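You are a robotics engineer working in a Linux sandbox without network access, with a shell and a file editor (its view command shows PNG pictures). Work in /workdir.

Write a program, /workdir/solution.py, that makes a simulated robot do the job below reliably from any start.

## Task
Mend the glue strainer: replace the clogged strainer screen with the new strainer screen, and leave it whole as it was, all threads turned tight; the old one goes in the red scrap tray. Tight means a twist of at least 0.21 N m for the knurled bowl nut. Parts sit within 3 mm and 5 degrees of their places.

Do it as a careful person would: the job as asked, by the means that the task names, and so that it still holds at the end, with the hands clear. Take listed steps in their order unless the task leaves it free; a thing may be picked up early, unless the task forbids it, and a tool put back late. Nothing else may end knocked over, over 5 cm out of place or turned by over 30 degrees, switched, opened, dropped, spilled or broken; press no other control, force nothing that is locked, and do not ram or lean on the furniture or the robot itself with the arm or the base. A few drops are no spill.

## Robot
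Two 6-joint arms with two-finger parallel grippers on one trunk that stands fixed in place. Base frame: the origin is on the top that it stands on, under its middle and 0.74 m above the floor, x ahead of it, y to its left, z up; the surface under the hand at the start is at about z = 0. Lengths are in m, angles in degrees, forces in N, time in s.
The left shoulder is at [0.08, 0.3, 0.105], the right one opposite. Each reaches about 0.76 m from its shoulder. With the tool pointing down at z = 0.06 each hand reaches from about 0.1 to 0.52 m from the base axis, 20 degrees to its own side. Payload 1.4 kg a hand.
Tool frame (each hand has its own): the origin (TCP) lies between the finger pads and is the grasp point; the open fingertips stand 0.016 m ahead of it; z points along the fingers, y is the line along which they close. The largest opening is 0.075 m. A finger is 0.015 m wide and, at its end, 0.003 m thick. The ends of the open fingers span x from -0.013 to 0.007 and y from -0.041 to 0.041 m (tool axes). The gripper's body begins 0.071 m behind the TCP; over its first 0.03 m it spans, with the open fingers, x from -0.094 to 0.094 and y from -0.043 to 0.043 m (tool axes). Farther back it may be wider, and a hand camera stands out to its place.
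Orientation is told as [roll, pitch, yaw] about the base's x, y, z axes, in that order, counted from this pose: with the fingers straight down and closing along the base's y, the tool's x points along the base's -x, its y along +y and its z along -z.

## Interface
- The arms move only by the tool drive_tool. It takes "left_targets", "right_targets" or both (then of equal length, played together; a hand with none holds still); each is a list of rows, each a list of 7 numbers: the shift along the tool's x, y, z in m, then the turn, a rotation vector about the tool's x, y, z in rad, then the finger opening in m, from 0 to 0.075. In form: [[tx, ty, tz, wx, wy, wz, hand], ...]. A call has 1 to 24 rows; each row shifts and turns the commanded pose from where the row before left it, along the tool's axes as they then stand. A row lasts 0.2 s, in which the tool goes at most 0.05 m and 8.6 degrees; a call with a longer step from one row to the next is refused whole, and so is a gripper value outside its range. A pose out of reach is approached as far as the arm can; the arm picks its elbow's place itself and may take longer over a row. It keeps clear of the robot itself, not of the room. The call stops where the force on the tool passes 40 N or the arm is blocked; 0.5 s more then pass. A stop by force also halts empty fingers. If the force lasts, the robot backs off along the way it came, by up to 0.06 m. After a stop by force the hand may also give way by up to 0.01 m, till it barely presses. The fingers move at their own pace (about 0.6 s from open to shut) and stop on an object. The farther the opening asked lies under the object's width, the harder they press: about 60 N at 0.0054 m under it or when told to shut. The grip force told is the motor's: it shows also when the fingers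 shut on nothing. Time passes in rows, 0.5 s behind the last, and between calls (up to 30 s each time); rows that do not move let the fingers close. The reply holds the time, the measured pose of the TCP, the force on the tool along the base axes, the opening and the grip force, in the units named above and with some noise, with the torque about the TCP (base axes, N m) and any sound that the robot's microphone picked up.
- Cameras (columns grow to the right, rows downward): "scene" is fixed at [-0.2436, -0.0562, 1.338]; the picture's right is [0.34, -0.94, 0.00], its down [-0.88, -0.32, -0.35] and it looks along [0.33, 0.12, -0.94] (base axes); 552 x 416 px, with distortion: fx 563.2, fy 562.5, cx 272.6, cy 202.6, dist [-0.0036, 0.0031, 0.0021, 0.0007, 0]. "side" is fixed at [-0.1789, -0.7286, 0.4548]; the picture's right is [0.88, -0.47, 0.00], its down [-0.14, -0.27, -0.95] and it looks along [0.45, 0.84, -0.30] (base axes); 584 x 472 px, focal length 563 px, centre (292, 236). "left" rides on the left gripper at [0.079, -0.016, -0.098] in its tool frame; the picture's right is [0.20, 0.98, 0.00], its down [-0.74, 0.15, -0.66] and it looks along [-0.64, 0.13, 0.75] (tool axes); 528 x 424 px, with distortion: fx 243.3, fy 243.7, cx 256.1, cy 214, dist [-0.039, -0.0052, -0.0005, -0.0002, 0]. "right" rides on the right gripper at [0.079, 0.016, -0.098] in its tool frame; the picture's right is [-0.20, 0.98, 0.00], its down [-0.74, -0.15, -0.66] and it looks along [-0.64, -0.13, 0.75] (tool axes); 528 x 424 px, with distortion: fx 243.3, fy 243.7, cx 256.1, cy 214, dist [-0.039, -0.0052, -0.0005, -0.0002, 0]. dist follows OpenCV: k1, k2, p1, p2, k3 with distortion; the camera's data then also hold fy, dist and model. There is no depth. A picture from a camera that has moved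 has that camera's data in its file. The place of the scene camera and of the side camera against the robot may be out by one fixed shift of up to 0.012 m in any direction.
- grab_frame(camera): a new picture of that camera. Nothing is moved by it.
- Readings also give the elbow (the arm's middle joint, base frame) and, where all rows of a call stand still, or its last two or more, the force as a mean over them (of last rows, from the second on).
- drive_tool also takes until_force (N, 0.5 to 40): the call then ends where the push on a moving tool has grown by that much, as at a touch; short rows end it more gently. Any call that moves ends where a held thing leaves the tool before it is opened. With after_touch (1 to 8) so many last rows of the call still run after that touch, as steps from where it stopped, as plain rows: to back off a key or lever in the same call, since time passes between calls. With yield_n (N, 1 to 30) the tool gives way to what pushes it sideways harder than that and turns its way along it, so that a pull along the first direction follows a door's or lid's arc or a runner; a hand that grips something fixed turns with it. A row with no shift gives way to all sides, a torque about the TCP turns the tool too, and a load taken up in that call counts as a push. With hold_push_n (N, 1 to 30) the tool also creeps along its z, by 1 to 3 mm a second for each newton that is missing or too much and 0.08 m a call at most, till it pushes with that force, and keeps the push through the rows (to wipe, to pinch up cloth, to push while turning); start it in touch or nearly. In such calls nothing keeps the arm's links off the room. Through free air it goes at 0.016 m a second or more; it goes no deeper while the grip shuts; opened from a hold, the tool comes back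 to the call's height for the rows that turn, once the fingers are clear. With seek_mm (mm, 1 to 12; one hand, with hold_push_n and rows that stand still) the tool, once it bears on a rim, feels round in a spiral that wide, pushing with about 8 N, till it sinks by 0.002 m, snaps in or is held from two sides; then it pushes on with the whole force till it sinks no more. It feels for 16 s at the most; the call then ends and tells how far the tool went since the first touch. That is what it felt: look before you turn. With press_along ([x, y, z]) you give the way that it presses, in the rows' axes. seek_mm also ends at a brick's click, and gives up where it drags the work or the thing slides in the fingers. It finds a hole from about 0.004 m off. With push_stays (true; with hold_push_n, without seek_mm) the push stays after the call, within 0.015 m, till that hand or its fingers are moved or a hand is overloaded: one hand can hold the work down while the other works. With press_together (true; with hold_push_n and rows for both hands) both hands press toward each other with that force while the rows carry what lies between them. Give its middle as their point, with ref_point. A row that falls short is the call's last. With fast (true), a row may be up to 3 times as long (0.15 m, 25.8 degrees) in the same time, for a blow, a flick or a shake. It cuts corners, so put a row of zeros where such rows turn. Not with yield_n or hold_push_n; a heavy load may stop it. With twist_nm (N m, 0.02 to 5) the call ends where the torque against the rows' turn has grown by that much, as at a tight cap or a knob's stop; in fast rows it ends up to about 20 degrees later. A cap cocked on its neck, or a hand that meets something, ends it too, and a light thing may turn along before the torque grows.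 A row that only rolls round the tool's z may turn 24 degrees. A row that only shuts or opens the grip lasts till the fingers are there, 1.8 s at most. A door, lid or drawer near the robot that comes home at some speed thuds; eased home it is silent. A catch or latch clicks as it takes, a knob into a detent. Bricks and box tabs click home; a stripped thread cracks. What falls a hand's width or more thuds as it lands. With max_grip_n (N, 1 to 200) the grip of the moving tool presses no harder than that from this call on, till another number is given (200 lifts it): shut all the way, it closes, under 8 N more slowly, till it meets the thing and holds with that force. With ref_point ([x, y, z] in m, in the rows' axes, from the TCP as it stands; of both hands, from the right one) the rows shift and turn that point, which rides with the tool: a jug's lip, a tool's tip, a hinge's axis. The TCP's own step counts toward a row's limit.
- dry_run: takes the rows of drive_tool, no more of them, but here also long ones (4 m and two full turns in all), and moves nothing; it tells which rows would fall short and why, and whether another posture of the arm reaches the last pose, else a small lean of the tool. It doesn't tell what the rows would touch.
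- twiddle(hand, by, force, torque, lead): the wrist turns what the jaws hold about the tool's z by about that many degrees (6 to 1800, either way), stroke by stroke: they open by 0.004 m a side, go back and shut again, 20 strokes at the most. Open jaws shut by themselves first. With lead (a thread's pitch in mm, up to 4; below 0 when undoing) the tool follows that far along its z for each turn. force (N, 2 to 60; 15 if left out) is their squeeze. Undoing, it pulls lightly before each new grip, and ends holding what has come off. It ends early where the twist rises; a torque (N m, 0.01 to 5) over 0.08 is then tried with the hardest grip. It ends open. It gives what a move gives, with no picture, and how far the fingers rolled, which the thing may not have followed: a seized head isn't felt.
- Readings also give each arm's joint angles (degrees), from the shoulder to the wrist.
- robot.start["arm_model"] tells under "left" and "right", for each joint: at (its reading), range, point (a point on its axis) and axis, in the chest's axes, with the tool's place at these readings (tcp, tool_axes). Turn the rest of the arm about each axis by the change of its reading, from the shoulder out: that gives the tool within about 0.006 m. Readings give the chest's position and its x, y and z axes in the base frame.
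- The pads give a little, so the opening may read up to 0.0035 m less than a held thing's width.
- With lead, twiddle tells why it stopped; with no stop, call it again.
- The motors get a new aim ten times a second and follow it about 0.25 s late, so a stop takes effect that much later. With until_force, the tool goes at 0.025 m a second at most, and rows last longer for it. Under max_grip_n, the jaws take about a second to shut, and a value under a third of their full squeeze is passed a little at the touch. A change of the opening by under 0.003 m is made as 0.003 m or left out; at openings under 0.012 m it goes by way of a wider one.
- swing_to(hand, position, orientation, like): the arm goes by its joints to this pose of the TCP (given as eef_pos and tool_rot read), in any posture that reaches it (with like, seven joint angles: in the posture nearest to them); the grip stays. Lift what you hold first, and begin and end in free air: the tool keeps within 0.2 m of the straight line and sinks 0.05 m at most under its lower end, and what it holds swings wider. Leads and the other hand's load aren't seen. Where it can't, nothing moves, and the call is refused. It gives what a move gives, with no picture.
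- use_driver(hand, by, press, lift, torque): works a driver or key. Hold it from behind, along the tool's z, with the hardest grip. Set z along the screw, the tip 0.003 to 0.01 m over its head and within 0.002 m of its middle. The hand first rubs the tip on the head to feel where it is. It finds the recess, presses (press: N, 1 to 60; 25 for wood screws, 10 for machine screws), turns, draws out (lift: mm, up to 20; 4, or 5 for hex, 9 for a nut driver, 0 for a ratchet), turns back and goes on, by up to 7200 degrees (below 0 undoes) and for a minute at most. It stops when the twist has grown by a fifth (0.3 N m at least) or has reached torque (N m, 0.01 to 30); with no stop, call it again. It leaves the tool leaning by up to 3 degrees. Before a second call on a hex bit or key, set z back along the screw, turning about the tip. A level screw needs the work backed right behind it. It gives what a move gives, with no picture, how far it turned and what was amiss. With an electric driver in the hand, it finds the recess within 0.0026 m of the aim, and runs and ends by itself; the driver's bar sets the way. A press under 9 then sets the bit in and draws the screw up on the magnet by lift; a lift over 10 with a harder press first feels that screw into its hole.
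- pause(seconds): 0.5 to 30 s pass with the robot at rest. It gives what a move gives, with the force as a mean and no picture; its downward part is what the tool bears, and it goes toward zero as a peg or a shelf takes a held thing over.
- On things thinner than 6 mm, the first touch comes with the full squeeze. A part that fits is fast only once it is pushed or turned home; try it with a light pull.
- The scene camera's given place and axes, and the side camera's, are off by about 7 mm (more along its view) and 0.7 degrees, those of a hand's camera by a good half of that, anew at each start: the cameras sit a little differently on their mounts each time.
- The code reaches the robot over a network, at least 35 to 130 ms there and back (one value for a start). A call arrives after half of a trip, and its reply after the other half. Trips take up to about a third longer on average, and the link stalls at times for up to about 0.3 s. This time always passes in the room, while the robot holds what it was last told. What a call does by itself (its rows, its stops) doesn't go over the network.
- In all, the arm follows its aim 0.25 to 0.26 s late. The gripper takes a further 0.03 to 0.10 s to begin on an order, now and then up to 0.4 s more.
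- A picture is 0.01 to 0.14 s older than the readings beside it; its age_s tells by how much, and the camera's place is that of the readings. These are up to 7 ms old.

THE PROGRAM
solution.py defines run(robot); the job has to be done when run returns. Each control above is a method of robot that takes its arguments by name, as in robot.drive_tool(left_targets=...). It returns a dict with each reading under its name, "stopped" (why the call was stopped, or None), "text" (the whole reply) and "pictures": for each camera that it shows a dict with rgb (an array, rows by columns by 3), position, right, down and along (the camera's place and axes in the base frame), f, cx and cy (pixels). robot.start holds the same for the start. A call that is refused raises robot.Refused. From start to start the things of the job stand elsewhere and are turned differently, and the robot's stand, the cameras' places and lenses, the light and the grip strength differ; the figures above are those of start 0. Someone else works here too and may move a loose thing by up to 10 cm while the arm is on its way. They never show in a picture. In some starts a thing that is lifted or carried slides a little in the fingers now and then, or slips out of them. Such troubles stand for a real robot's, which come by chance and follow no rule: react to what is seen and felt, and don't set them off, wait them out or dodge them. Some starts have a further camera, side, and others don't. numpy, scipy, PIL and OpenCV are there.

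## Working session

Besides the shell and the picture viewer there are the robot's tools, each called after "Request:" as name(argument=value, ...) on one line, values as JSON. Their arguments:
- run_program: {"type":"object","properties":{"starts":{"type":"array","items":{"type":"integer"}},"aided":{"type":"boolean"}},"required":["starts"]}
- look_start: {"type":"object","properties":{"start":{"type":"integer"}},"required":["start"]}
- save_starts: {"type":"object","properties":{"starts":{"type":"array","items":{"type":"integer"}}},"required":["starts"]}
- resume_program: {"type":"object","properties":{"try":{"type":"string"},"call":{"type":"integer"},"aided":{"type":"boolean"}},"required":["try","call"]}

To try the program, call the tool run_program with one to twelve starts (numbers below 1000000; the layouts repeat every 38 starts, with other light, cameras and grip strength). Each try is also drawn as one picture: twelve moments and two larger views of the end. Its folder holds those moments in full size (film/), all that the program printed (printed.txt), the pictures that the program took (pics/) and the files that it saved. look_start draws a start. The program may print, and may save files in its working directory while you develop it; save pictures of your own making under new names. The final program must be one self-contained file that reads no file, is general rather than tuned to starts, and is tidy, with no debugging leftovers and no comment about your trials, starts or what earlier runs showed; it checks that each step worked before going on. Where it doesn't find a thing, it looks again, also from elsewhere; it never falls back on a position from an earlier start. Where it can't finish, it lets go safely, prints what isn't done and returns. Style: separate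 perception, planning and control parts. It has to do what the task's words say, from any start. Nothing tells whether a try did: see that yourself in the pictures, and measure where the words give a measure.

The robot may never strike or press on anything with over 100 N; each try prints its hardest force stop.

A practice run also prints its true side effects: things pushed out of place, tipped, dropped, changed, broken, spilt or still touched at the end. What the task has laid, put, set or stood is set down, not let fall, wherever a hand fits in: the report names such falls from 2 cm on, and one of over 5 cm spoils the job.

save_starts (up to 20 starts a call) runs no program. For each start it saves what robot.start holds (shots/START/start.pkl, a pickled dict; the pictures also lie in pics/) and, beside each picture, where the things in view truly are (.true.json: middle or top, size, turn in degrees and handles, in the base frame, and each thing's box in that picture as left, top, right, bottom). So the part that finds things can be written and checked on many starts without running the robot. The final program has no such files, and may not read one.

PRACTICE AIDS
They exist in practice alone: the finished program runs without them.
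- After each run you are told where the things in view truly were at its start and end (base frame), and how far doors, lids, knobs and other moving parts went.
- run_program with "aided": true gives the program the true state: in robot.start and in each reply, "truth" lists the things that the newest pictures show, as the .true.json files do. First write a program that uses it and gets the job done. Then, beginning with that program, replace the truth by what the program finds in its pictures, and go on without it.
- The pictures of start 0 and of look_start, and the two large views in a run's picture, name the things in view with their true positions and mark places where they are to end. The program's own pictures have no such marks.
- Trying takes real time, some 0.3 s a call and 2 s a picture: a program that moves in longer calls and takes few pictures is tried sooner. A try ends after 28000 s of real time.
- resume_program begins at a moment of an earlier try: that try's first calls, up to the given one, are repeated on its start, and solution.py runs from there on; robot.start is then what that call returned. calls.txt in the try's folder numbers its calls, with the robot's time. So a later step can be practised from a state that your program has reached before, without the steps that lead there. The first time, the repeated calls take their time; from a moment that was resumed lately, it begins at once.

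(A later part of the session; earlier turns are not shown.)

```bash
cd /workdir && ls && wc -l src/* && cat src/50_task*
```

```text
build.py
exp1.py
exp2.py
exp3.py
exp4.py
exp5.py
exp6.py
exp7.py
exp8.py
exp9.py
old
pics
runs
shots
solution.py
src
start0
tools
view
    28 src/00_head.py
   343 src/10_geometry.py
   272 src/20_vision.py
   218 src/21_things.py
   142 src/22_model.py
   316 src/23_finding.py
   292 src/30_planning.py
   176 src/40_control.py
   782 src/50_task.py
  2569 total
# ======================================================================================
# Task
# ======================================================================================

ASIDE, SCRAP, STUD_SEAT = "aside", "into the tray", "onto the stud"
MOST_STAGES, MOST_SETBACKS = 100, 10
PRESS = 5 * MM          # how far the command goes beyond a seat; the soft joints make a few newtons of it
TRIAL_SHIFTS = np.array([(0, 0), (-2, 0), (2, 0), (0, 2), (0, -2), (-4, 0), (4, 0)]) * MM    # along and across the hand
TWIST_STOP, TWIST_PROOF = 0.35, 0.40    # N m; well over what the nut needs, as the joints' friction shows in them


@dataclass
class Grip:
    """A way to take a part."""
    arm: Arm
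    part: Part
    tilt: float
    in_hand: np.ndarray
    heading: float
    opening: float
    room: float
    tool: np.ndarray    # the hand's pose as it shuts

    def resembles(self, other):
        """From 0 to 1, how much this is the same grip at the same place."""
        difference = step_between(self.tool, other.tool) / np.repeat([0.03, 40 * DEG], 3)
        return np.exp(-difference @ difference) * (self.arm is other.arm and self.part is other.part)


class Job:
    def __init__(self, robot):
        self.robot, self.scene = robot, Scene()
        self.arms = [Arm(robot, side) for side in SIDES]    # the one nearer the strainer comes first, once known
        self.cameras = Cameras(robot, self.arms)
        self.at_work = None         # the arm that is not resting
        self.way_back = None        # the pose straight above its hand while that is down among things
        self.calibrated = []
        self.old_screen, *kept = self.scene.stack
        self.wanted, self.nut = [self.scene.new_screen] + kept, kept[-1]
        self.turns_out = 0.0        # how far the nut has been turned off its seat
        self.tight = False          # whether it has been tightened anew
        self.dropped = set()        # parts that have slipped out and not been taken up since
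        self.stack_is_sure = True   # whether nothing has gone wrong since what is on the stud was last checked
        self.setbacks = 0           # since a part last reached its goal
        self.grips_tried = []       # likewise
        self.puts_tried = 0         # since a part was last taken

    # ---- getting about

    def stud(self):
        return place_of(self.scene.frames[STRAINER])

    def other(self, arm):
        return self.arms[1 - self.arms.index(arm)]

    def nearest_arm(self, place):
        return min(self.arms, key=lambda arm: np.linalg.norm(place[:2] - arm.chain.base))

    def space(self, arm, opening, without=(), load=np.empty((0, 4))):
        """Where the arm is free to be while the other one rests."""
        other = self.other(arm)
        solids = arm_capsules(other.model.body, other.at_rest) + [foot_guard(each.chain) for each in self.arms]
        return Space(arm.model, self.scene.solids(without) + self.scene.unsafe() + solids, opening, load)

    def free_space(self, arm):
        if arm.load is None:
            return self.space(arm, arm.opening())
        return self.space(arm, arm.opening(), load=part_spheres(arm.load, arm.in_hand))

    def travel(self, arm, goal):
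        """Go round everything to a posture or a tool pose."""
        space = self.free_space(arm)
        goal = space.chain.solve(goal) if goal.ndim == 2 else goal
        if not np.isfinite(goal).all():
            raise Trouble("a pose is out of reach")
        for margin in (MARGIN, MARGIN / 2, MARGIN / 4):
            route = space.route(arm.joints(), goal, margin)
            if route is not None:
                LOG('travel', arm=arm, route=route, margin=margin)
                return arm.follow(route)
        raise Trouble("there is no free way")

    def come_over(self, arm, tool):
        self.travel(arm, tool)
        self.way_back = tool

    def back_out(self, arm, pace=0.012):
        """Go back up the way the hand came, as far as the arm reaches."""
        if self.way_back is None:
            return
        tools = nudge(arm.tool(), np.outer(np.linspace(1, 0.1, 10), step_between(arm.tool(), self.way_back)))
        space = self.free_space(arm)
        q = space.chain.solve(tools, arm.joints())
        tools = tools[np.isfinite(q).all(1) & (space.slack(q) > -2 * DEG)]
        if len(tools):
            arm.slide(tools[0], pace)
        self.way_back = None

    def rest(self, arm):
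        posture = resting_posture(self.free_space(arm))
        self.travel(arm, posture)
        arm.at_rest = posture

    def employ(self, arm):
        """Make this the arm at work, with the other one resting."""
        other = self.other(arm)
        if self.at_work is arm:
            other.wake(arm.reading)
        if self.at_work is other or place_of(other.tool())[2] < 0.15:
            self.rest(other)
            arm.wake(other.reading)
        self.at_work = arm

    # ---- looking

    def survey(self):
        """Find the things in the first pictures, and again with both arms out of the way."""
        scene, pictures, names = self.scene, self.robot.start["pictures"], self.cameras.fixed_names
        views = [[self.cameras.fixed(name, pictures[name])] for name in names]
        hands = [View(pictures[side]) for side in SIDES]
        self.search(LEAFLET, views + [hands])
        self.search(STRAINER, views)
        for arm in self.arms:
            arm.wake(self.other(arm).reading)
            self.rest(arm)
        self.at_work = self.arms[-1]
        views = [first + [self.cameras.fixed(name)] for first, name in zip(views, names)]
        for thing in (LEAFLET, STRAINER, TRAY, scene.new_screen):
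            self.search(thing, views)
        if STRAINER not in scene.frames:
            self.find(STRAINER, pose())
        scene.pin_strainer(views[0][-1])
        for arm in self.arms:
            arm.model.anchor = scene.frames[STRAINER]
        self.arms = [self.nearest_arm(self.stud()), self.other(self.nearest_arm(self.stud()))]
        self.calibrate(self.arms[0])
        if TRAY not in scene.frames:
            self.find(TRAY, pose())
        if scene.new_screen not in scene.frames:
            scene.doubt(scene.new_screen)

    def search(self, thing, groups):
        """Look for a thing in one group of pictures after the other."""
        return any(self.scene.search(views, thing) for views in groups)

    def calibrate(self, arm):
        """Learn how the arm truly stands, from its camera's view of its fingers and of the strainer."""
        self.employ(arm)
        if arm in self.calibrated:
            return
        points = self.stud() + np.outer([0.0, 0.15], UP)
        tried, good = [], 0
        while good < 6:
            if len(tried) == 12:
                raise Trouble(f"the {arm.side} hand's camera does not make out the strainer")
            self.travel(arm, self.viewpoint(arm, points, MARGIN if good else 0.05, tried))
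            for opening in () if tried else (FULL_OPENING, 0.045, 0.025, FULL_OPENING):
                arm.set_jaws(opening)
                learn_fingers(arm.model, self.cameras.bare(arm), arm.opening())
            tried.append(arm.joints())
            good += learn_strainer(arm.model, self.cameras.hand(arm), arm.read, self.scene.stack)
        self.calibrated.append(arm)

    def viewpoint(self, arm, points, margin, tried=(), hiders=(), unlike=np.inf):
        """A posture from which the hand sees the points: a near one, that differs from those tried by `unlike`."""
        for share in (1, 0.7):
            postures = viewpoints(self.free_space(arm), points, share * margin, hiders)
            if len(postures):
                effort = np.linalg.norm(postures - arm.joints(), axis=1)
                novelty = np.linalg.norm(postures[:, None] - tried, axis=2).min(1) if tried else 0
                LOG('viewpoints', n=len(postures))
                return postures[(np.minimum(novelty, unlike) - 0.2 * effort).argmax()]
        raise Trouble("there is no place to look from")

    def loose_things(self):
        return [thing for thing in self.scene.frames if thing is not STRAINER and self.scene.knows(thing)]

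    def watch(self):
        """See from the scene camera whether someone has moved something. Returns the things that show."""
        view, frames, seen = self.cameras.fixed("scene"), self.scene.frames, []
        for thing in self.loose_things():
            was = frames[thing]
            seen += [thing] * self.scene.track(view, thing)
            if apart(frames[thing], was) < 12 * MM:
                frames[thing] = was
        return seen

    def look(self, arm, at_stud=False):
        """Take a picture with the hand; learn from it how the load sits and where the stud is."""
        view = self.cameras.hand(arm)
        if arm.load is not None:
            self.check_load(arm, view)
        if at_stud:
            learn_strainer(arm.model, view, arm.read, self.scene.stack)
        LOG('look', arm=arm, view=view, job=self)
        return view

    def check_load(self, arm, view):
        if not arm.holds(arm.load):
            raise Trouble(f"the {arm.load.name} has slipped out of the fingers")
        camera, view.frame = view.frame, arm.model.true_mount()
        sighting = sight_in_hand(view, arm.load, arm.in_hand, GRIP_POINT)
        LOG('held', before=arm.in_hand, best=sighting)
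        if sighting.matched > 0.5:
            arm.in_hand = sighting.frame
        view.leave_out(arm.load.body[0].moved(arm.in_hand).corners())
        view.frame = camera

    def look_down(self, arm):
        """Bring up to date where the things round the hand are. Returns those seen, and those missed."""
        view, scene = self.look(arm), self.scene
        near = [thing for thing in self.loose_things()
                if thing is not LEAFLET and apart(scene.frames[thing], arm.tool()) < 0.2]
        seen = [thing for thing in near if scene.track(view, thing)]
        return seen, [thing for thing in near if thing not in seen and not scene.hides(view, thing)]

    def look_at(self, frame, tried=()):
        """Take a picture of what is round a spot on the top, with a hand in a posture unlike those tried."""
        arm, spot = self.at_work, place_of(frame) + 0.02 * UP
        if arm.load is None and np.linalg.norm(spot[:2] - arm.chain.base) > 0.45:
            arm = self.nearest_arm(spot)
        if self.calibrated:
            self.calibrate(arm)
        self.employ(arm)
        points = spot + np.vstack([np.outer([0, 0.065], UP), ring(0.04, -0.02)])
        margin, hiders = MARGIN if self.calibrated else 0.05, self.scene.solids(self.scene.fallen)
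        self.travel(arm, self.viewpoint(arm, points, margin, tried, hiders, 70 * DEG))
        return self.look(arm)

    def pose_on_stud(self, part):
        """How a part sits on the stud as seen from two sides, or None if it is not there."""
        arm, tried, views = self.arms[0], [], []
        self.calibrate(arm)
        for _ in range(2):
            self.travel(arm, self.viewpoint(arm, self.stud() + np.outer([0.0, 0.15], UP), MARGIN, tried))
            tried.append(arm.joints())
            views.append(self.look(arm, at_stud=True))
        return self.scene.pose_on_stud(views, part)

    def find(self, thing, start):
        """Look for a thing with the hands: where the fixed cameras see something like it, then all round `start`."""
        scene = self.scene
        scene.remove(thing)
        self.rest(self.at_work)
        hints = [sighting for name in self.cameras.fixed_names
                 for sighting in scene.sightings_anywhere(self.cameras.fixed(name), thing) if sighting.merit() > 0.9]
        hints.sort(key=Sighting.merit, reverse=True)
        spots = grid((0.0, 0.45), (-0.5, 0.51), 0.05)
        spots = spots[np.min([solid.distance(place_of(spots)) for solid in scene.solids()], 0) > 0.02]
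        spots = [hint.frame for hint in hints] + sorted(spots, key=partial(apart, start))
        while spots:
            spot = spots.pop(0)
            with suppress(Trouble):
                if scene.search([self.look_at(spot)], thing) and self.confirm(thing):
                    return
                spots = [other for other in spots if apart(other, spot) > 0.08]
            scene.remove(thing)
        self.setbacks += MOST_SETBACKS // 3
        raise Trouble(f"the {thing.name} is nowhere to be seen")

    def confirm(self, thing):
        """Whether a thing shows when the hand looks straight at it; a fallen part has to from three sides."""
        scene, tried, misses = self.scene, [], 0
        if thing in scene.fallen:
            scene.doubt(thing)
        while misses < 2 and len(tried) < 7:
            view = self.look_at(scene.frames[thing], tried)
            tried.append(self.at_work.joints())
            if not scene.track(view, thing):
                misses += 1
            elif thing not in scene.fallen or len(scene.fallen[thing]) == 3:
                return True
        return False

    def recover(self, part):
        """Find out where and how a part rests that is lost or in doubt."""
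        scene, start = self.scene, self.at_work.tool()
        if part not in scene.frames or not self.confirm(part):
            scene.remove(part)
            frame = self.pose_on_stud(part) if len(scene.stack) <= self.level(part) else None
            if frame is None:
                self.find(part, start)
            else:
                part.tilt, scene.unseated[part], self.stack_is_sure = STANDING, frame, True
                scene.stack.append(part)
        LOG('NOTE', what=f'found {part.name} tilt {part.tilt / DEG} at {place_of(self.scene.frame(part)) * 1e3} yaw {yaw_of(self.scene.frame(part)) / DEG:.0f} true {_true(part.name)}')
        del scene.fallen[part]

    # ---- taking hold

    def goal_place(self, part, goal):
        if goal is SCRAP:
            return place_of(self.scene.frames[TRAY]) + TRAY_FLOOR * UP
        return self.stud() + part.seat * UP

    def work_space(self, arm, part, on_stud, opening=None):
        """Where the hand is free to be while it takes a part or puts it down."""
        return self.space(arm, opening or opening_for(part), [part] + self.scene.stack * on_stud)

    def heading_at(self, arm, part, in_hand, goal):
        """The best heading for putting a part at its goal, and the room that it leaves."""
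        place, on_stud = self.goal_place(part, goal)[None], goal is STUD_SEAT
        if on_stud and (part.tilt != STANDING or not sees_stud(pitch_of(in_hand), 4 * DEG)):
            return 0.0, -1.0
        headings, room = best_headings(self.work_space(arm, part, on_stud), place, in_hand, hover_height(on_stud),
< truncated lines 337-501 >
...ne
                self.find(TRAY, arm.tool())
            if TRAY not in seen or np.linalg.norm(self.goal_place(part, SCRAP) - place) > 0.02:
                raise Trouble("the tray is not where it was")
            place = self.goal_place(part, SCRAP)
        space = self.space(arm, opening_for(part), load=part_spheres(part, arm.in_hand))
        if space.room(tool_for(place, heading, arm.in_hand)[None]) < (0 if in_tray else ENOUGH):
            raise Trouble("the place is not free")
        self.lower(arm, place, heading)
        scene.frames[part] = level_pose(*arm.load_frame()[:2, 3], heading, place[2])
        self.let_go(arm)
        self.way_back = raised(arm.tool(), clear_height(part, arm.in_hand))
        tipped, part.tilt = part.tilt != STANDING, resting_tilt(part.tilt)
        self.back_out(arm)
        if part in self.look_down(arm)[1] or tipped:
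            scene.doubt(part)

    def put_aside(self, arm, goal=ASIDE):
        """Let the load wait on the top, on its way to a goal; nearer to standing if it is not and the grip allows."""
        part, target = arm.load, self.goal_place(arm.load, goal)
        tilts = dict.fromkeys([part.tilt, *put_tilts(part, arm.in_hand, np.arange(0, 20, 4) * DEG)])
        for tilt in sorted(tilts, key=lambda tilt: abs(resting_tilt(tilt))):
            held, in_hand = part.tilted(tilt), retilted(part, arm.in_hand, tilt)
            space = self.space(arm, opening_for(part), load=part_spheres(held, in_hand))
            found = parking_place(space, self.scene.bare_places(), held, in_hand, target,
                                  self.nearest_arm(target).chain.base)
            if found is not None:
                LOG('NOTE', what=f'aside {part.name} tilt {part.tilt / DEG:.0f} -> {tilt / DEG:.0f} pitch {pitch_of(in_hand) / DEG:.0f} at {found[0] * 1e3}') if part.tilt or tilt else None
                part.tilt, arm.in_hand = tilt, in_hand
                return self.set_down(arm, *found)
        raise Trouble(f"there is no place for the {part.name}")

    def over_stud(self, arm, heading, height, aside=(0, 0)):
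        """The tool pose that holds the load on the stud's axis with its underside at a height."""
        return tool_for(self.stud() + [*aside, height], heading, arm.in_hand)

    def load_height(self, arm):
        return place_of(arm.load_frame())[2]

    def take_aim(self, arm):
        """Look at the load and the stud."""
        self.look(arm, at_stud=True)
        if not is_firm(arm.load, arm.in_hand):
            raise Trouble(f"the {arm.load.name} has slid in the fingers")

    def thread_on(self, arm, heading, rest):
        """Bring the load over the stud and down to the height `rest`, or at least past its entry."""
        part = arm.load
        self.come_over(arm, self.over_stud(arm, heading, hover_height(True)))
        self.take_aim(arm)
        arm.settle(self.over_stud(arm, heading, hover_height(True)), 1.5 * MM)
        for along, across in TRIAL_SHIFTS:
            aside = (turn(heading * UP) @ [along, across, 0])[:2]
            if part.entry < STUD_TOP:
                arm.slide(self.over_stud(arm, heading, part.entry + 12 * MM), 0.008)
                self.take_aim(arm)
            for height in (8, 5.5, 3):
                arm.close_in(self.over_stud(arm, heading, part.entry + height * MM, aside))
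                if height == 8:
                    self.take_aim(arm)
            if self.load_height(arm) > part.entry + 8 * MM:
                raise Trouble(f"the {part.name} meets something too early")
            LOG('entry', arm=arm, job=self)
            arm.close_in(self.over_stud(arm, heading, max(part.entry - 9 * MM, rest - PRESS), aside), 0.003)
            LOG('entered', arm=arm, job=self)
            if self.load_height(arm) < max(part.entry - 5 * MM, rest + 2 * MM):
                return
            LOG('NOTE', what='did not enter')
            arm.slide(self.over_stud(arm, heading, part.entry + 12 * MM))
        raise Trouble(f"the {part.name} does not go onto the stud")

    def put_on_stud(self, arm, heading):
        part = arm.load
        if part is self.nut:
            self.start_thread(arm, heading)
        else:
            self.thread_on(arm, heading, part.seat)
            arm.slide(self.over_stud(arm, heading, part.seat - PRESS), 0.005)
            self.look(arm)
            LOG('seated', arm=arm, job=self)
            if self.load_height(arm) > part.seat + 3 * MM:
                raise Trouble(f"the {part.name} does not go down to its seat")
        self.let_go(arm)
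        self.scene.stack.append(part)

    # ---- the nut

    def nut_height(self):
        return self.nut.seat + THREAD_PITCH * np.clip(self.turns_out, 0, THREAD_TURNS)

    def stroke(self, arm, in_hand, start, end, press=0.0, **options):
        """Turn the hand round the stud from one heading to another, along the thread if it holds the nut."""
        u = np.linspace(0, 1, int(abs(end - start) / (7.8 * DEG)) + 2)[1:]
        before = self.nut_height()
        self.turns_out += (end - start) / (2 * np.pi) * (arm.load is not None)
        heights = before + (self.nut_height() - before) * u - press
        return arm.sweep(tool_for(self.stud() + np.outer(heights, UP), start + (end - start) * u, in_hand), **options)

    def hand_heading(self, arm, near):
        return near + wrap(yaw_of(arm.tool()) + np.pi - near)

    def regrip(self, arm, in_hand, start, end):
        """Open, turn the hand back and shut it on the nut again."""
        arm.set_jaws(opening_for(self.nut))
        arm.load = None
        hindrance = self.stroke(arm, in_hand, start, end)
        if hindrance:
            raise Trouble(f"the hand was held up: {hindrance}")
        place = self.stud() + self.nut_height() * UP
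        arm.settle(tool_for(place, end, in_hand), 1.5 * MM, 2)
        self.shut_on(arm, self.nut, pose(place))

    def lifts(self, arm, in_hand, heading):
        """Whether the nut follows a light pull."""
        before, place = self.load_height(arm), self.stud() + self.nut_height() * UP
        arm.slide(tool_for(place + 9 * MM * UP, heading, in_hand), 0.004)
        LOG('pull', rise=self.load_height(arm) - before, arm=arm)
        if self.load_height(arm) - before > 4 * MM:
            return True
        arm.slide(tool_for(place, heading, in_hand))
        return False

    def strokes(self, arm, in_hand, middle):
        first, last = stroke_headings(self.work_space(arm, self.nut, True), self.stud(), self.nut, in_hand, middle)
        LOG('strokes', first=(first - middle) / DEG, last=(last - middle) / DEG)
        if last - first < 40 * DEG:
            raise Trouble("there is no room to turn the nut")
        return first, last

    def reach_nut(self, grip):
        grip.arm.slide(tool_for(self.stud() + self.nut_height() * UP, grip.heading, grip.in_hand))
        self.look(grip.arm, at_stud=True)
        return self.strokes(grip.arm, grip.in_hand, grip.heading)

    def unscrew(self, grip):
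        arm, in_hand, heading = grip.arm, grip.in_hand, grip.heading
        first, last = self.reach_nut(grip)
        if self.turns_out > THREAD_TURNS - 0.5:
            self.regrip(arm, in_hand, heading, heading)
            if self.lifts(arm, in_hand, heading):
                return
        while self.turns_out < 2 * THREAD_TURNS:
            self.regrip(arm, in_hand, heading, first)
            heading = first
            for end in [grip.heading, last] if self.turns_out > THREAD_TURNS - 0.5 else [last]:
                hindrance = self.stroke(arm, in_hand, heading, end)
                LOG('undo', turns=self.turns_out, arm=arm, stop=hindrance)
                if hindrance:
                    raise Trouble(f"the nut does not turn: {hindrance}")
                heading = end
                if end == grip.heading and self.lifts(arm, in_hand, heading):
                    return
        raise Trouble("the nut does not come off")

    def start_thread(self, arm, heading):
        """Set the nut on the stud and turn it till the thread holds it."""
        self.turns_out = THREAD_TURNS
        first, _ = self.strokes(arm, arm.in_hand, heading)
        self.thread_on(arm, heading, self.nut_height())
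        end = max(first + 10 * DEG, heading - 70 * DEG)
        self.stroke(arm, arm.in_hand, heading, end, 4 * MM, twist_nm=TWIST_STOP)
        LOG('screw', turns=self.turns_out, arm=arm)
        if self.lifts(arm, arm.in_hand, self.hand_heading(arm, end)):
            self.back_out(arm)
            self.put_aside(arm, STUD_SEAT)
            self.scene.doubt(self.nut)
            raise Trouble("the thread does not take the nut")

    def is_tight(self, arm):
        """Whether the nut stands the twist that it has to."""
        return any(arm.twist(-1.5 * DEG) > TWIST_PROOF for _ in range(8))

    def tighten(self):
        grip = self.choose_grip(self.nut, ASIDE)
        arm, in_hand, heading = grip.arm, grip.in_hand, grip.heading
        self.calibrate(arm)
        arm.set_jaws(grip.opening)
        self.come_over(arm, tool_for(self.stud() + (hover_height(True) + 0.012) * UP, heading, in_hand))
        self.look(arm, at_stud=True)
        first, last = self.reach_nut(grip)
        while self.turns_out > -THREAD_TURNS:
            self.regrip(arm, in_hand, heading, last)
            hindrance = self.stroke(arm, in_hand, last, first, 3 * MM, twist_nm=TWIST_STOP)
            LOG('screw', turns=self.turns_out, arm=arm, stop=hindrance)
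            if hindrance and self.is_tight(arm):
                LOG('tight', arm=arm)
                self.let_go(arm)
                if self.turns_out > THREAD_TURNS / 3:
                    self.scene.unseated[self.nut] = raised(self.scene.frames[STRAINER], self.nut_height())
                    raise Trouble("the nut has jammed above its seat")
                self.tight = True
                return
            heading = self.hand_heading(arm, (first + last) / 2)
            self.turns_out += (heading - first) / (2 * np.pi)
        raise Trouble("the nut does not come tight")

    # ---- the order of the work

    def level(self, part):
        """How many parts belong below it on the stud."""
        return 0 if part is self.old_screen else self.wanted.index(part)

    def next_part(self):
        """The part that has to be dealt with next, or None if all are where they belong."""
        scene, old = self.scene, self.old_screen
        if self.at_work.load is not None:
            return self.at_work.load
        if scene.fallen:
            return next(iter(scene.fallen))
        if scene.unseated or scene.stack != self.wanted[:len(scene.stack)]:
            return scene.stack[-1]
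        if (not scene.in_tray(old) or old in self.dropped) and self.goal_of(old) is SCRAP:
            return old
        return next((part for part in self.wanted if part not in scene.stack), None)

    def goal_of(self, part):
        if part is self.old_screen:
            return ASIDE if any(map(self.scene.in_tray, self.wanted)) else SCRAP
        below = [other for other in self.scene.stack if other is not part]
        return STUD_SEAT if below == self.wanted[:self.level(part)] else ASIDE

    def put(self, arm, goal):
        """Put the load at its goal, or where it can be taken with a better grip. Returns whether it got there."""
        part, self.puts_tried = arm.load, self.puts_tried + 1
        heading, room = (None, -1) if goal is ASIDE else self.heading_at(arm, part, arm.in_hand, goal)
        if room < ENOUGH or (goal is STUD_SEAT and (self.puts_tried > 2 or not is_firm(part, arm.in_hand))):
            self.put_aside(arm, goal)
            return goal is ASIDE
        if goal is SCRAP:
            self.set_down(arm, self.goal_place(part, SCRAP), heading, in_tray=True)
        else:
            self.put_on_stud(arm, heading)
        return True

    def advance(self):
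        """Do the next stage of the work."""
        part, scene = self.next_part(), self.scene
        LOG('STEP', part=part and (part.name + ' ' + self.goal_of(part)))
        if part is None:
            self.tighten()
            self.leave()
            if self.old_screen not in self.watch():
                scene.doubt(self.old_screen)
        elif part is self.at_work.load:
            if self.put(self.at_work, self.goal_of(part)):
                self.setbacks, self.grips_tried = 0, []
        elif not scene.knows(part):
            self.recover(part)
        elif not self.stack_is_sure:
            self.check_stack()
        else:
            self.take(part, self.goal_of(part))

    def come_clear(self):
        """Bring the hand up from among the things, open unless it carries a part."""
        arm = self.at_work
        if arm.load is not None and arm.load not in self.scene.stack and not arm.holds(arm.load):
            LOG('DROP', part=arm.load, arm=arm)
            self.scene.lose(arm.load)
            self.dropped.add(arm.load)
            arm.load = None
        if arm.load in self.scene.stack or (arm.load is None and arm.jaws == 0):
            arm.set_jaws(max(arm.opening() + 0.015, 0.05))
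            arm.load = None
        self.back_out(arm)

    def undone(self):
        """What is left of the job."""
        left = [] if self.scene.in_tray(self.old_screen) else ["the clogged screen is not in the scrap tray"]
        left += [f"the {part.name} is not in its place" for part in self.wanted
                 if part not in self.scene.stack or part in self.scene.unseated]
        return left + ([] if self.tight else ["the nut has not been tightened"])

    def work(self):
        self.survey()
        for _ in range(MOST_STAGES):
            if not self.undone():
                return
            try:
                self.advance()
            except Trouble as trouble:
                LOG('TROUBLE', what=str(trouble))
                self.setbacks, self.stack_is_sure = self.setbacks + 1, False
                if self.setbacks > MOST_SETBACKS // 2:
                    self.dropped.clear()
                if self.setbacks > MOST_SETBACKS:
                    raise
            with suppress(Trouble):
                self.come_clear()
        raise Trouble("the work does not get on")

    def leave(self):
        """Put down what is held, and take the hands away."""
        arm = self.at_work
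        for _ in range(3 if arm else 0):
            with suppress(Trouble):
                self.come_clear()
                if arm.load is not None:
                    self.put_aside(arm)
                return self.rest(arm)

    def run(self):
        try:
            self.work()
            print("Done: the strainer has its new screen and is tight; the old screen is in the tray.")
        except Trouble as trouble:
            print(f"Stopped: {trouble}. Not done:", "; ".join(self.undone()))
        finally:
            self.leave()


def run(robot):
    Job(robot).run()
```

```bash
cd /workdir && cat build.py tools/ed.py tools/x_resume.py tools/x_drop.py
```

```text
import sys,glob,re
mode=sys.argv[1]
s='\n\n\n'.join(open(f).read().strip('\n') for f in sorted(glob.glob('/workdir/src/*.py')))+'\n'
if mode=='final':
    s=s.replace("except Trouble as trouble:\n                LOG('TROUBLE'","except Trouble:\n                LOG('TROUBLE'")
    s=re.sub(r'^ *LOG\(.*\n','',s,flags=re.M)
    assert 'LOG' not in s and '_true' not in s
else:
    s+=open('/workdir/tools/devlog.py').read()+open('/workdir/tools/devhook.py').read()
    for a in sys.argv[2:]:
        if re.fullmatch(r'[\w]+:\d+',a): r,n=a.split(':'); s+=f"REPLAY=({glob.glob('/workdir/runs/'+r+'*')[0]+'/calls.pkl'!r},{n})\n"
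        elif '=' in a: s+=a+'\n'
        else: s+=open(a).read()
open('/workdir/solution.py','w').write(s); compile(s,'solution.py','exec'); print(len(s.splitlines()),'lines')
import glob
def sub(n,a,b):
    f=glob.glob('/workdir/src/'+n+'*')[0]; s=open(f).read(); assert s.count(a)==1,(f,a[:80],s.count(a)); open(f,'w').write(s.replace(a,b))
def between(n,a,b,new):
    """Replace from the start of a up to the start of b."""
    f=glob.glob('/workdir/src/'+n+'*')[0]; s=open(f).read(); assert s.count(a)==1,(f,a[:80],s.count(a))
    i=s.index(a); j=len(s) if b is None else s.index(b,i+1); open(f,'w').write(s[:i]+new+s[j:])

# ---- dev: survey from a log, then go on from a hand-made state
_STATE = {}
def _run(robot):
    import pickle
    L = []
    with open('/workdir/runs/%s/calls.pkl' % _STATE['run'], 'rb') as f:
        try:
            while True: L.append(pickle.load(f))
        except EOFError: pass
    now = robot.start; robot.start = L[0][2]; robot._replay = L[1:60]
    job = Job(robot); job.survey(); robot._replay = []; job.survey = lambda: None
    scene = job.scene; parts = {p.name: p for p in scene.stack + [scene.new_screen]}
    for name, xy in _STATE['aside'].items():
        scene.remove(parts[name]); scene.frames[parts[name]] = level_pose(*xy)
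    scene.lose(parts[_STATE['lost']]); job.turns_out = 6; job.stack_is_sure = False
    for arm in job.arms:
        arm.wake(now); arm.jaws = round(arm.opening(), 4) if arm is job.at_work else FULL_OPENING
    advance, count = job.advance, [0]
    def limited():
        count[0] += 1
        if count[0] > _STATE['stages']: job.setbacks = 99; raise Trouble('enough')
        advance()
    job.advance = limited
    job.run()

# ---- dev: let parts go on purpose, to see how they come to rest
import zlib as _z
_rng = np.random.default_rng(_z.crc32(repr(_time.time()).encode()))
_D = {'left': None, 'chance': 1.0, 'count': 0, 'most': 99}
_send = Arm.send
def _dropping(self, aims, **options):
    job = _D.get('job')
    if self.load is None or self.load in job.scene.stack or options or job.scene.knows(self.load):
        if self.load is None: _D['left'] = None
        return _send(self, aims, **options)
    if _D['left'] is None:
        _D['left'] = (_rng.uniform(0.03, 0.12) if _rng.random() < 0.6 else _rng.uniform(0.12, 0.3)) if _rng.random() < _D['chance'] and _D['count'] < _D['most'] else 1e9
    aims = np.array(aims); path = np.cumsum(np.linalg.norm(np.diff(np.vstack([place_of(self.aim)[None], place_of(aims)]), axis=0), axis=1))
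    if path[-1] < _D['left']:
        _D['left'] -= path[-1]; return _send(self, aims, **options)
    i = int(np.argmax(path >= _D['left'])); _D['left'] = 1e9; _D['count'] += 1
    rows, ends = zip(*self.rows_to(aims[:i + 3])); rows = [list(r) for r in rows]
    for r in rows[max(len(rows) - 3, 0):]: r[6] = round(min(2 * self.load.radius + 0.008, 0.075), 4)
    for k in range(0, len(rows), 24): self.take_reading(self.robot.drive_tool(**{f"{self.side}_targets": rows[k:k + 24]}))
    self.aim = self.chain.forward(self.read); self.lead = np.zeros(6)
    _send(self, [self.aim] * 3)
    return 'INJECTED: the held thing left the tool'
Arm.send = _dropping
_init = Job.__init__
def _init2(self, robot): _init(self, robot); _D['job'] = self
Job.__init__ = _init2
```

```bash
cd /workdir && sed -n 268,440p src/50_task.py
```

```text
            tried.append(self.at_work.joints())
            if not scene.track(view, thing):
                misses += 1
            elif thing not in scene.fallen or len(scene.fallen[thing]) == 3:
                return True
        return False

    def recover(self, part):
        """Find out where and how a part rests that is lost or in doubt."""
        scene, start = self.scene, self.at_work.tool()
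        if part not in scene.frames or not self.confirm(part):
            scene.remove(part)
            frame = self.pose_on_stud(part) if len(scene.stack) <= self.level(part) else None
            if frame is None:
                self.find(part, start)
            else:
                part.tilt, scene.unseated[part], self.stack_is_sure = STANDING, frame, True
                scene.stack.append(part)
        LOG('NOTE', what=f'found {part.name} tilt {part.tilt / DEG} at {place_of(self.scene.frame(part)) * 1e3} yaw {yaw_of(self.scene.frame(part)) / DEG:.0f} true {_true(part.name)}')
        del scene.fallen[part]

    # ---- taking hold

    def goal_place(self, part, goal):
        if goal is SCRAP:
            return place_of(self.scene.frames[TRAY]) + TRAY_FLOOR * UP
        return self.stud() + part.seat * UP

    def work_space(self, arm, part, on_stud, opening=None):
        """Where the hand is free to be while it takes a part or puts it down."""
        return self.space(arm, opening or opening_for(part), [part] + self.scene.stack * on_stud)

    def heading_at(self, arm, part, in_hand, goal):
        """The best heading for putting a part at its goal, and the room that it leaves."""
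        place, on_stud = self.goal_place(part, goal)[None], goal is STUD_SEAT
        if on_stud and (part.tilt != STANDING or not sees_stud(pitch_of(in_hand), 4 * DEG)):
            return 0.0, -1.0
        headings, room = best_headings(self.work_space(arm, part, on_stud), place, in_hand, hover_height(on_stud),
                                       arm.chain.bearing(place)[:, None] + HEADINGS)
        return headings[0], room[0]

    def grips(self, part, play):
        """For each arm and lean, the grip on a part that leaves most room."""
        askew, on_stud, opening = self.scene.askew(part), part in self.scene.stack, opening_for(part, play)
        frame = inverse(askew) @ self.scene.frame(part)
        for arm in self.arms:
            space, place = self.work_space(arm, part, on_stud, opening), place_of(frame)
            for tilt, headings in ways_to_grip(part, frame, arm.chain.bearing(place)):
                for pitch in filter(sees_stud, PITCHES) if on_stud else PITCHES:
                    in_hand = grip_of(part.tilted(tilt), pitch)
                    heading, room = best_headings(space, place[None], in_hand, hover_height(on_stud),
                                                  headings[None], askew)
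                    tool = tool_for(place, heading[0], in_hand)
                    yield Grip(arm, part, tilt, in_hand, heading[0], opening, room[0], tool)

    def merit(self, grip, goal):
        """How good a grip is, in m of room; much less if it does not get the part on toward its goal."""
        held, room = grip.part.tilted(grip.tilt), min(grip.room, AMPLE)
        awkward = abs(pitch_of(grip.in_hand) - held.pitch)
        onward = AMPLE if goal is ASIDE else self.heading_at(grip.arm, held, grip.in_hand, goal)[1]
        righter = next(put_tilts(held, grip.in_hand, np.array([5 * DEG])), held.tilt)
        if onward >= ENOUGH:
            worth = min(room, onward) - 0.02 * awkward
        elif goal is STUD_SEAT and abs(resting_tilt(righter)) < abs(held.tilt):
            worth = room - 0.05 * abs(righter - resting_tilt(righter))
        else:
            worth = room - 0.02 * awkward - 0.04
        tries = sum(map(grip.resembles, self.grips_tried))
        return worth - 0.008 * (grip.arm is not self.arms[0]) - 0.005 * tries ** 3

    def choose_grip(self, part, goal):
        """The best grip with room to take the part; where it is tight, with the fingers less open."""
        for play, room in ((10 * MM, 2 * ENOUGH), (6 * MM, ENOUGH), (4 * MM, -ENOUGH)):
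            grips = [grip for grip in self.grips(part, play) if grip.room > room]
            if grips:
                grip = max(grips, key=partial(self.merit, goal=goal))
                self.grips_tried.append(grip)
                LOG('grip', part=part.name, side=grip.arm.side, room=grip.room, play=play, tilt=grip.tilt / DEG, pitch=pitch_of(grip.in_hand) / DEG, heading=wrap(grip.heading - grip.arm.chain.bearing(place_of(self.scene.frame(part)))) / DEG)
                return grip
        raise Trouble(f"there is no room to take the {part.name}")

    def check_stack(self):
        """Make sure that the uppermost part on the stud is there, and see how it sits."""
        scene = self.scene
        for part in scene.stack[-1:]:
            frame = self.pose_on_stud(part)
            if frame is None:
                scene.lose(part)
                raise Trouble(f"the {part.name} is not on the stud")
            if part in scene.unseated or (frame[2, 3] > part.seat + 4 * MM and part is not self.nut):
                scene.unseated[part] = frame
        self.stack_is_sure = True

    def take(self, part, goal):
        """Take a part off the stud or up from the top."""
        self.watch()
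        grip = self.choose_grip(part, goal)
        self.calibrate(grip.arm)
        grip.arm.set_jaws(grip.opening)
        if part in self.scene.stack:
            self.take_off(grip)
        else:
            self.pick_up(grip)
        self.dropped.discard(part)
        self.puts_tried = 0

    def shut_on(self, arm, part, frame):
        """Shut the fingers on a part whose frame has this pose; they bring it to their middle."""
        arm.set_jaws(0, part.squeeze)
        if not arm.holds(part):
            raise Trouble(f"the fingers missed the {part.name}")
        in_hand = inverse(arm.tool()) @ frame
        in_hand = in_hand @ level_pose(0.0, 0.0, -np.arctan2(in_hand[1, 0], in_hand[1, 1]))
        grip_point = carry(inverse(in_hand), GRIP_POINT[None])[0]
        arm.load, arm.in_hand = part, in_hand @ pose([0, grip_point[1], 0])

    def take_off(self, grip):
        arm, part = grip.arm, grip.part
        askew, frame = self.scene.askew(part), self.scene.frame(part)
        (x, y, seat), leans = place_of(inverse(askew) @ frame), askew[2, 2] < np.cos(2 * DEG)

        def upright(height):
            return tool_for(np.array([x, y, height]), grip.heading, grip.in_hand)

        self.come_over(arm, upright(hover_height(True) + 0.012 * part.is_flat()))
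        self.look(arm, at_stud=True)
        if part is self.nut and not leans:
            self.unscrew(grip)
        else:
            if leans:
                arm.slide(askew @ upright(seat + part.height - part.reach + 0.015))
            arm.slide(askew @ upright(seat + 8 * MM))
            self.look(arm, at_stud=True)
            arm.close_in(askew @ upright(seat))
            arm.settle(askew @ upright(seat), 1.2 * MM)
            self.shut_on(arm, part, frame)
            if leans:
                arm.slide(upright(seat + 5 * MM), 0.004)
        self.scene.remove(part)
        self.way_back = upright(hover_height(True))
        self.back_out(arm, 0.008)
        self.look(arm)

    def pick_up(self, grip):
        arm, part, frames = grip.arm, grip.part, self.scene.frames
        x, y, z = place_of(frames[part])
        part.tilt, frames[part] = grip.tilt, level_pose(x, y, grip.heading, z)

        def grasp(height=0.0):
            return raised(frames[part], height) @ inverse(grip.in_hand)

        def check_place(within):
            was = frames[part]
            if part in self.look_down(arm)[1]:
                self.scene.lose(part)
                raise Trouble(f"the {part.name} is not where it was")
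            if apart(frames[part], was) > within:
                raise Trouble(f"the {part.name} has been moved")

        above = clear_height(part, grip.in_hand)
        self.come_over(arm, grasp(above))
        check_place(20 * MM)
        room = self.work_space(arm, part, False, grip.opening).room(np.array([grasp(above), grasp()]))
        if room < min(grip.room, 2 * ENOUGH) - 4 * MM:
            raise Trouble(f"there is no room to take the {part.name}")
        arm.close_in(grasp(part.top() + 0.014 - tip_height(grip.in_hand)), 0.012)
        check_place(8 * MM)
        arm.close_in(grasp(3 * MM))
        arm.close_in(grasp())
        self.shut_on(arm, part, frames[part])
        self.way_back = grasp(hover_height(False))
        self.scene.remove(part)
        self.back_out(arm)
```

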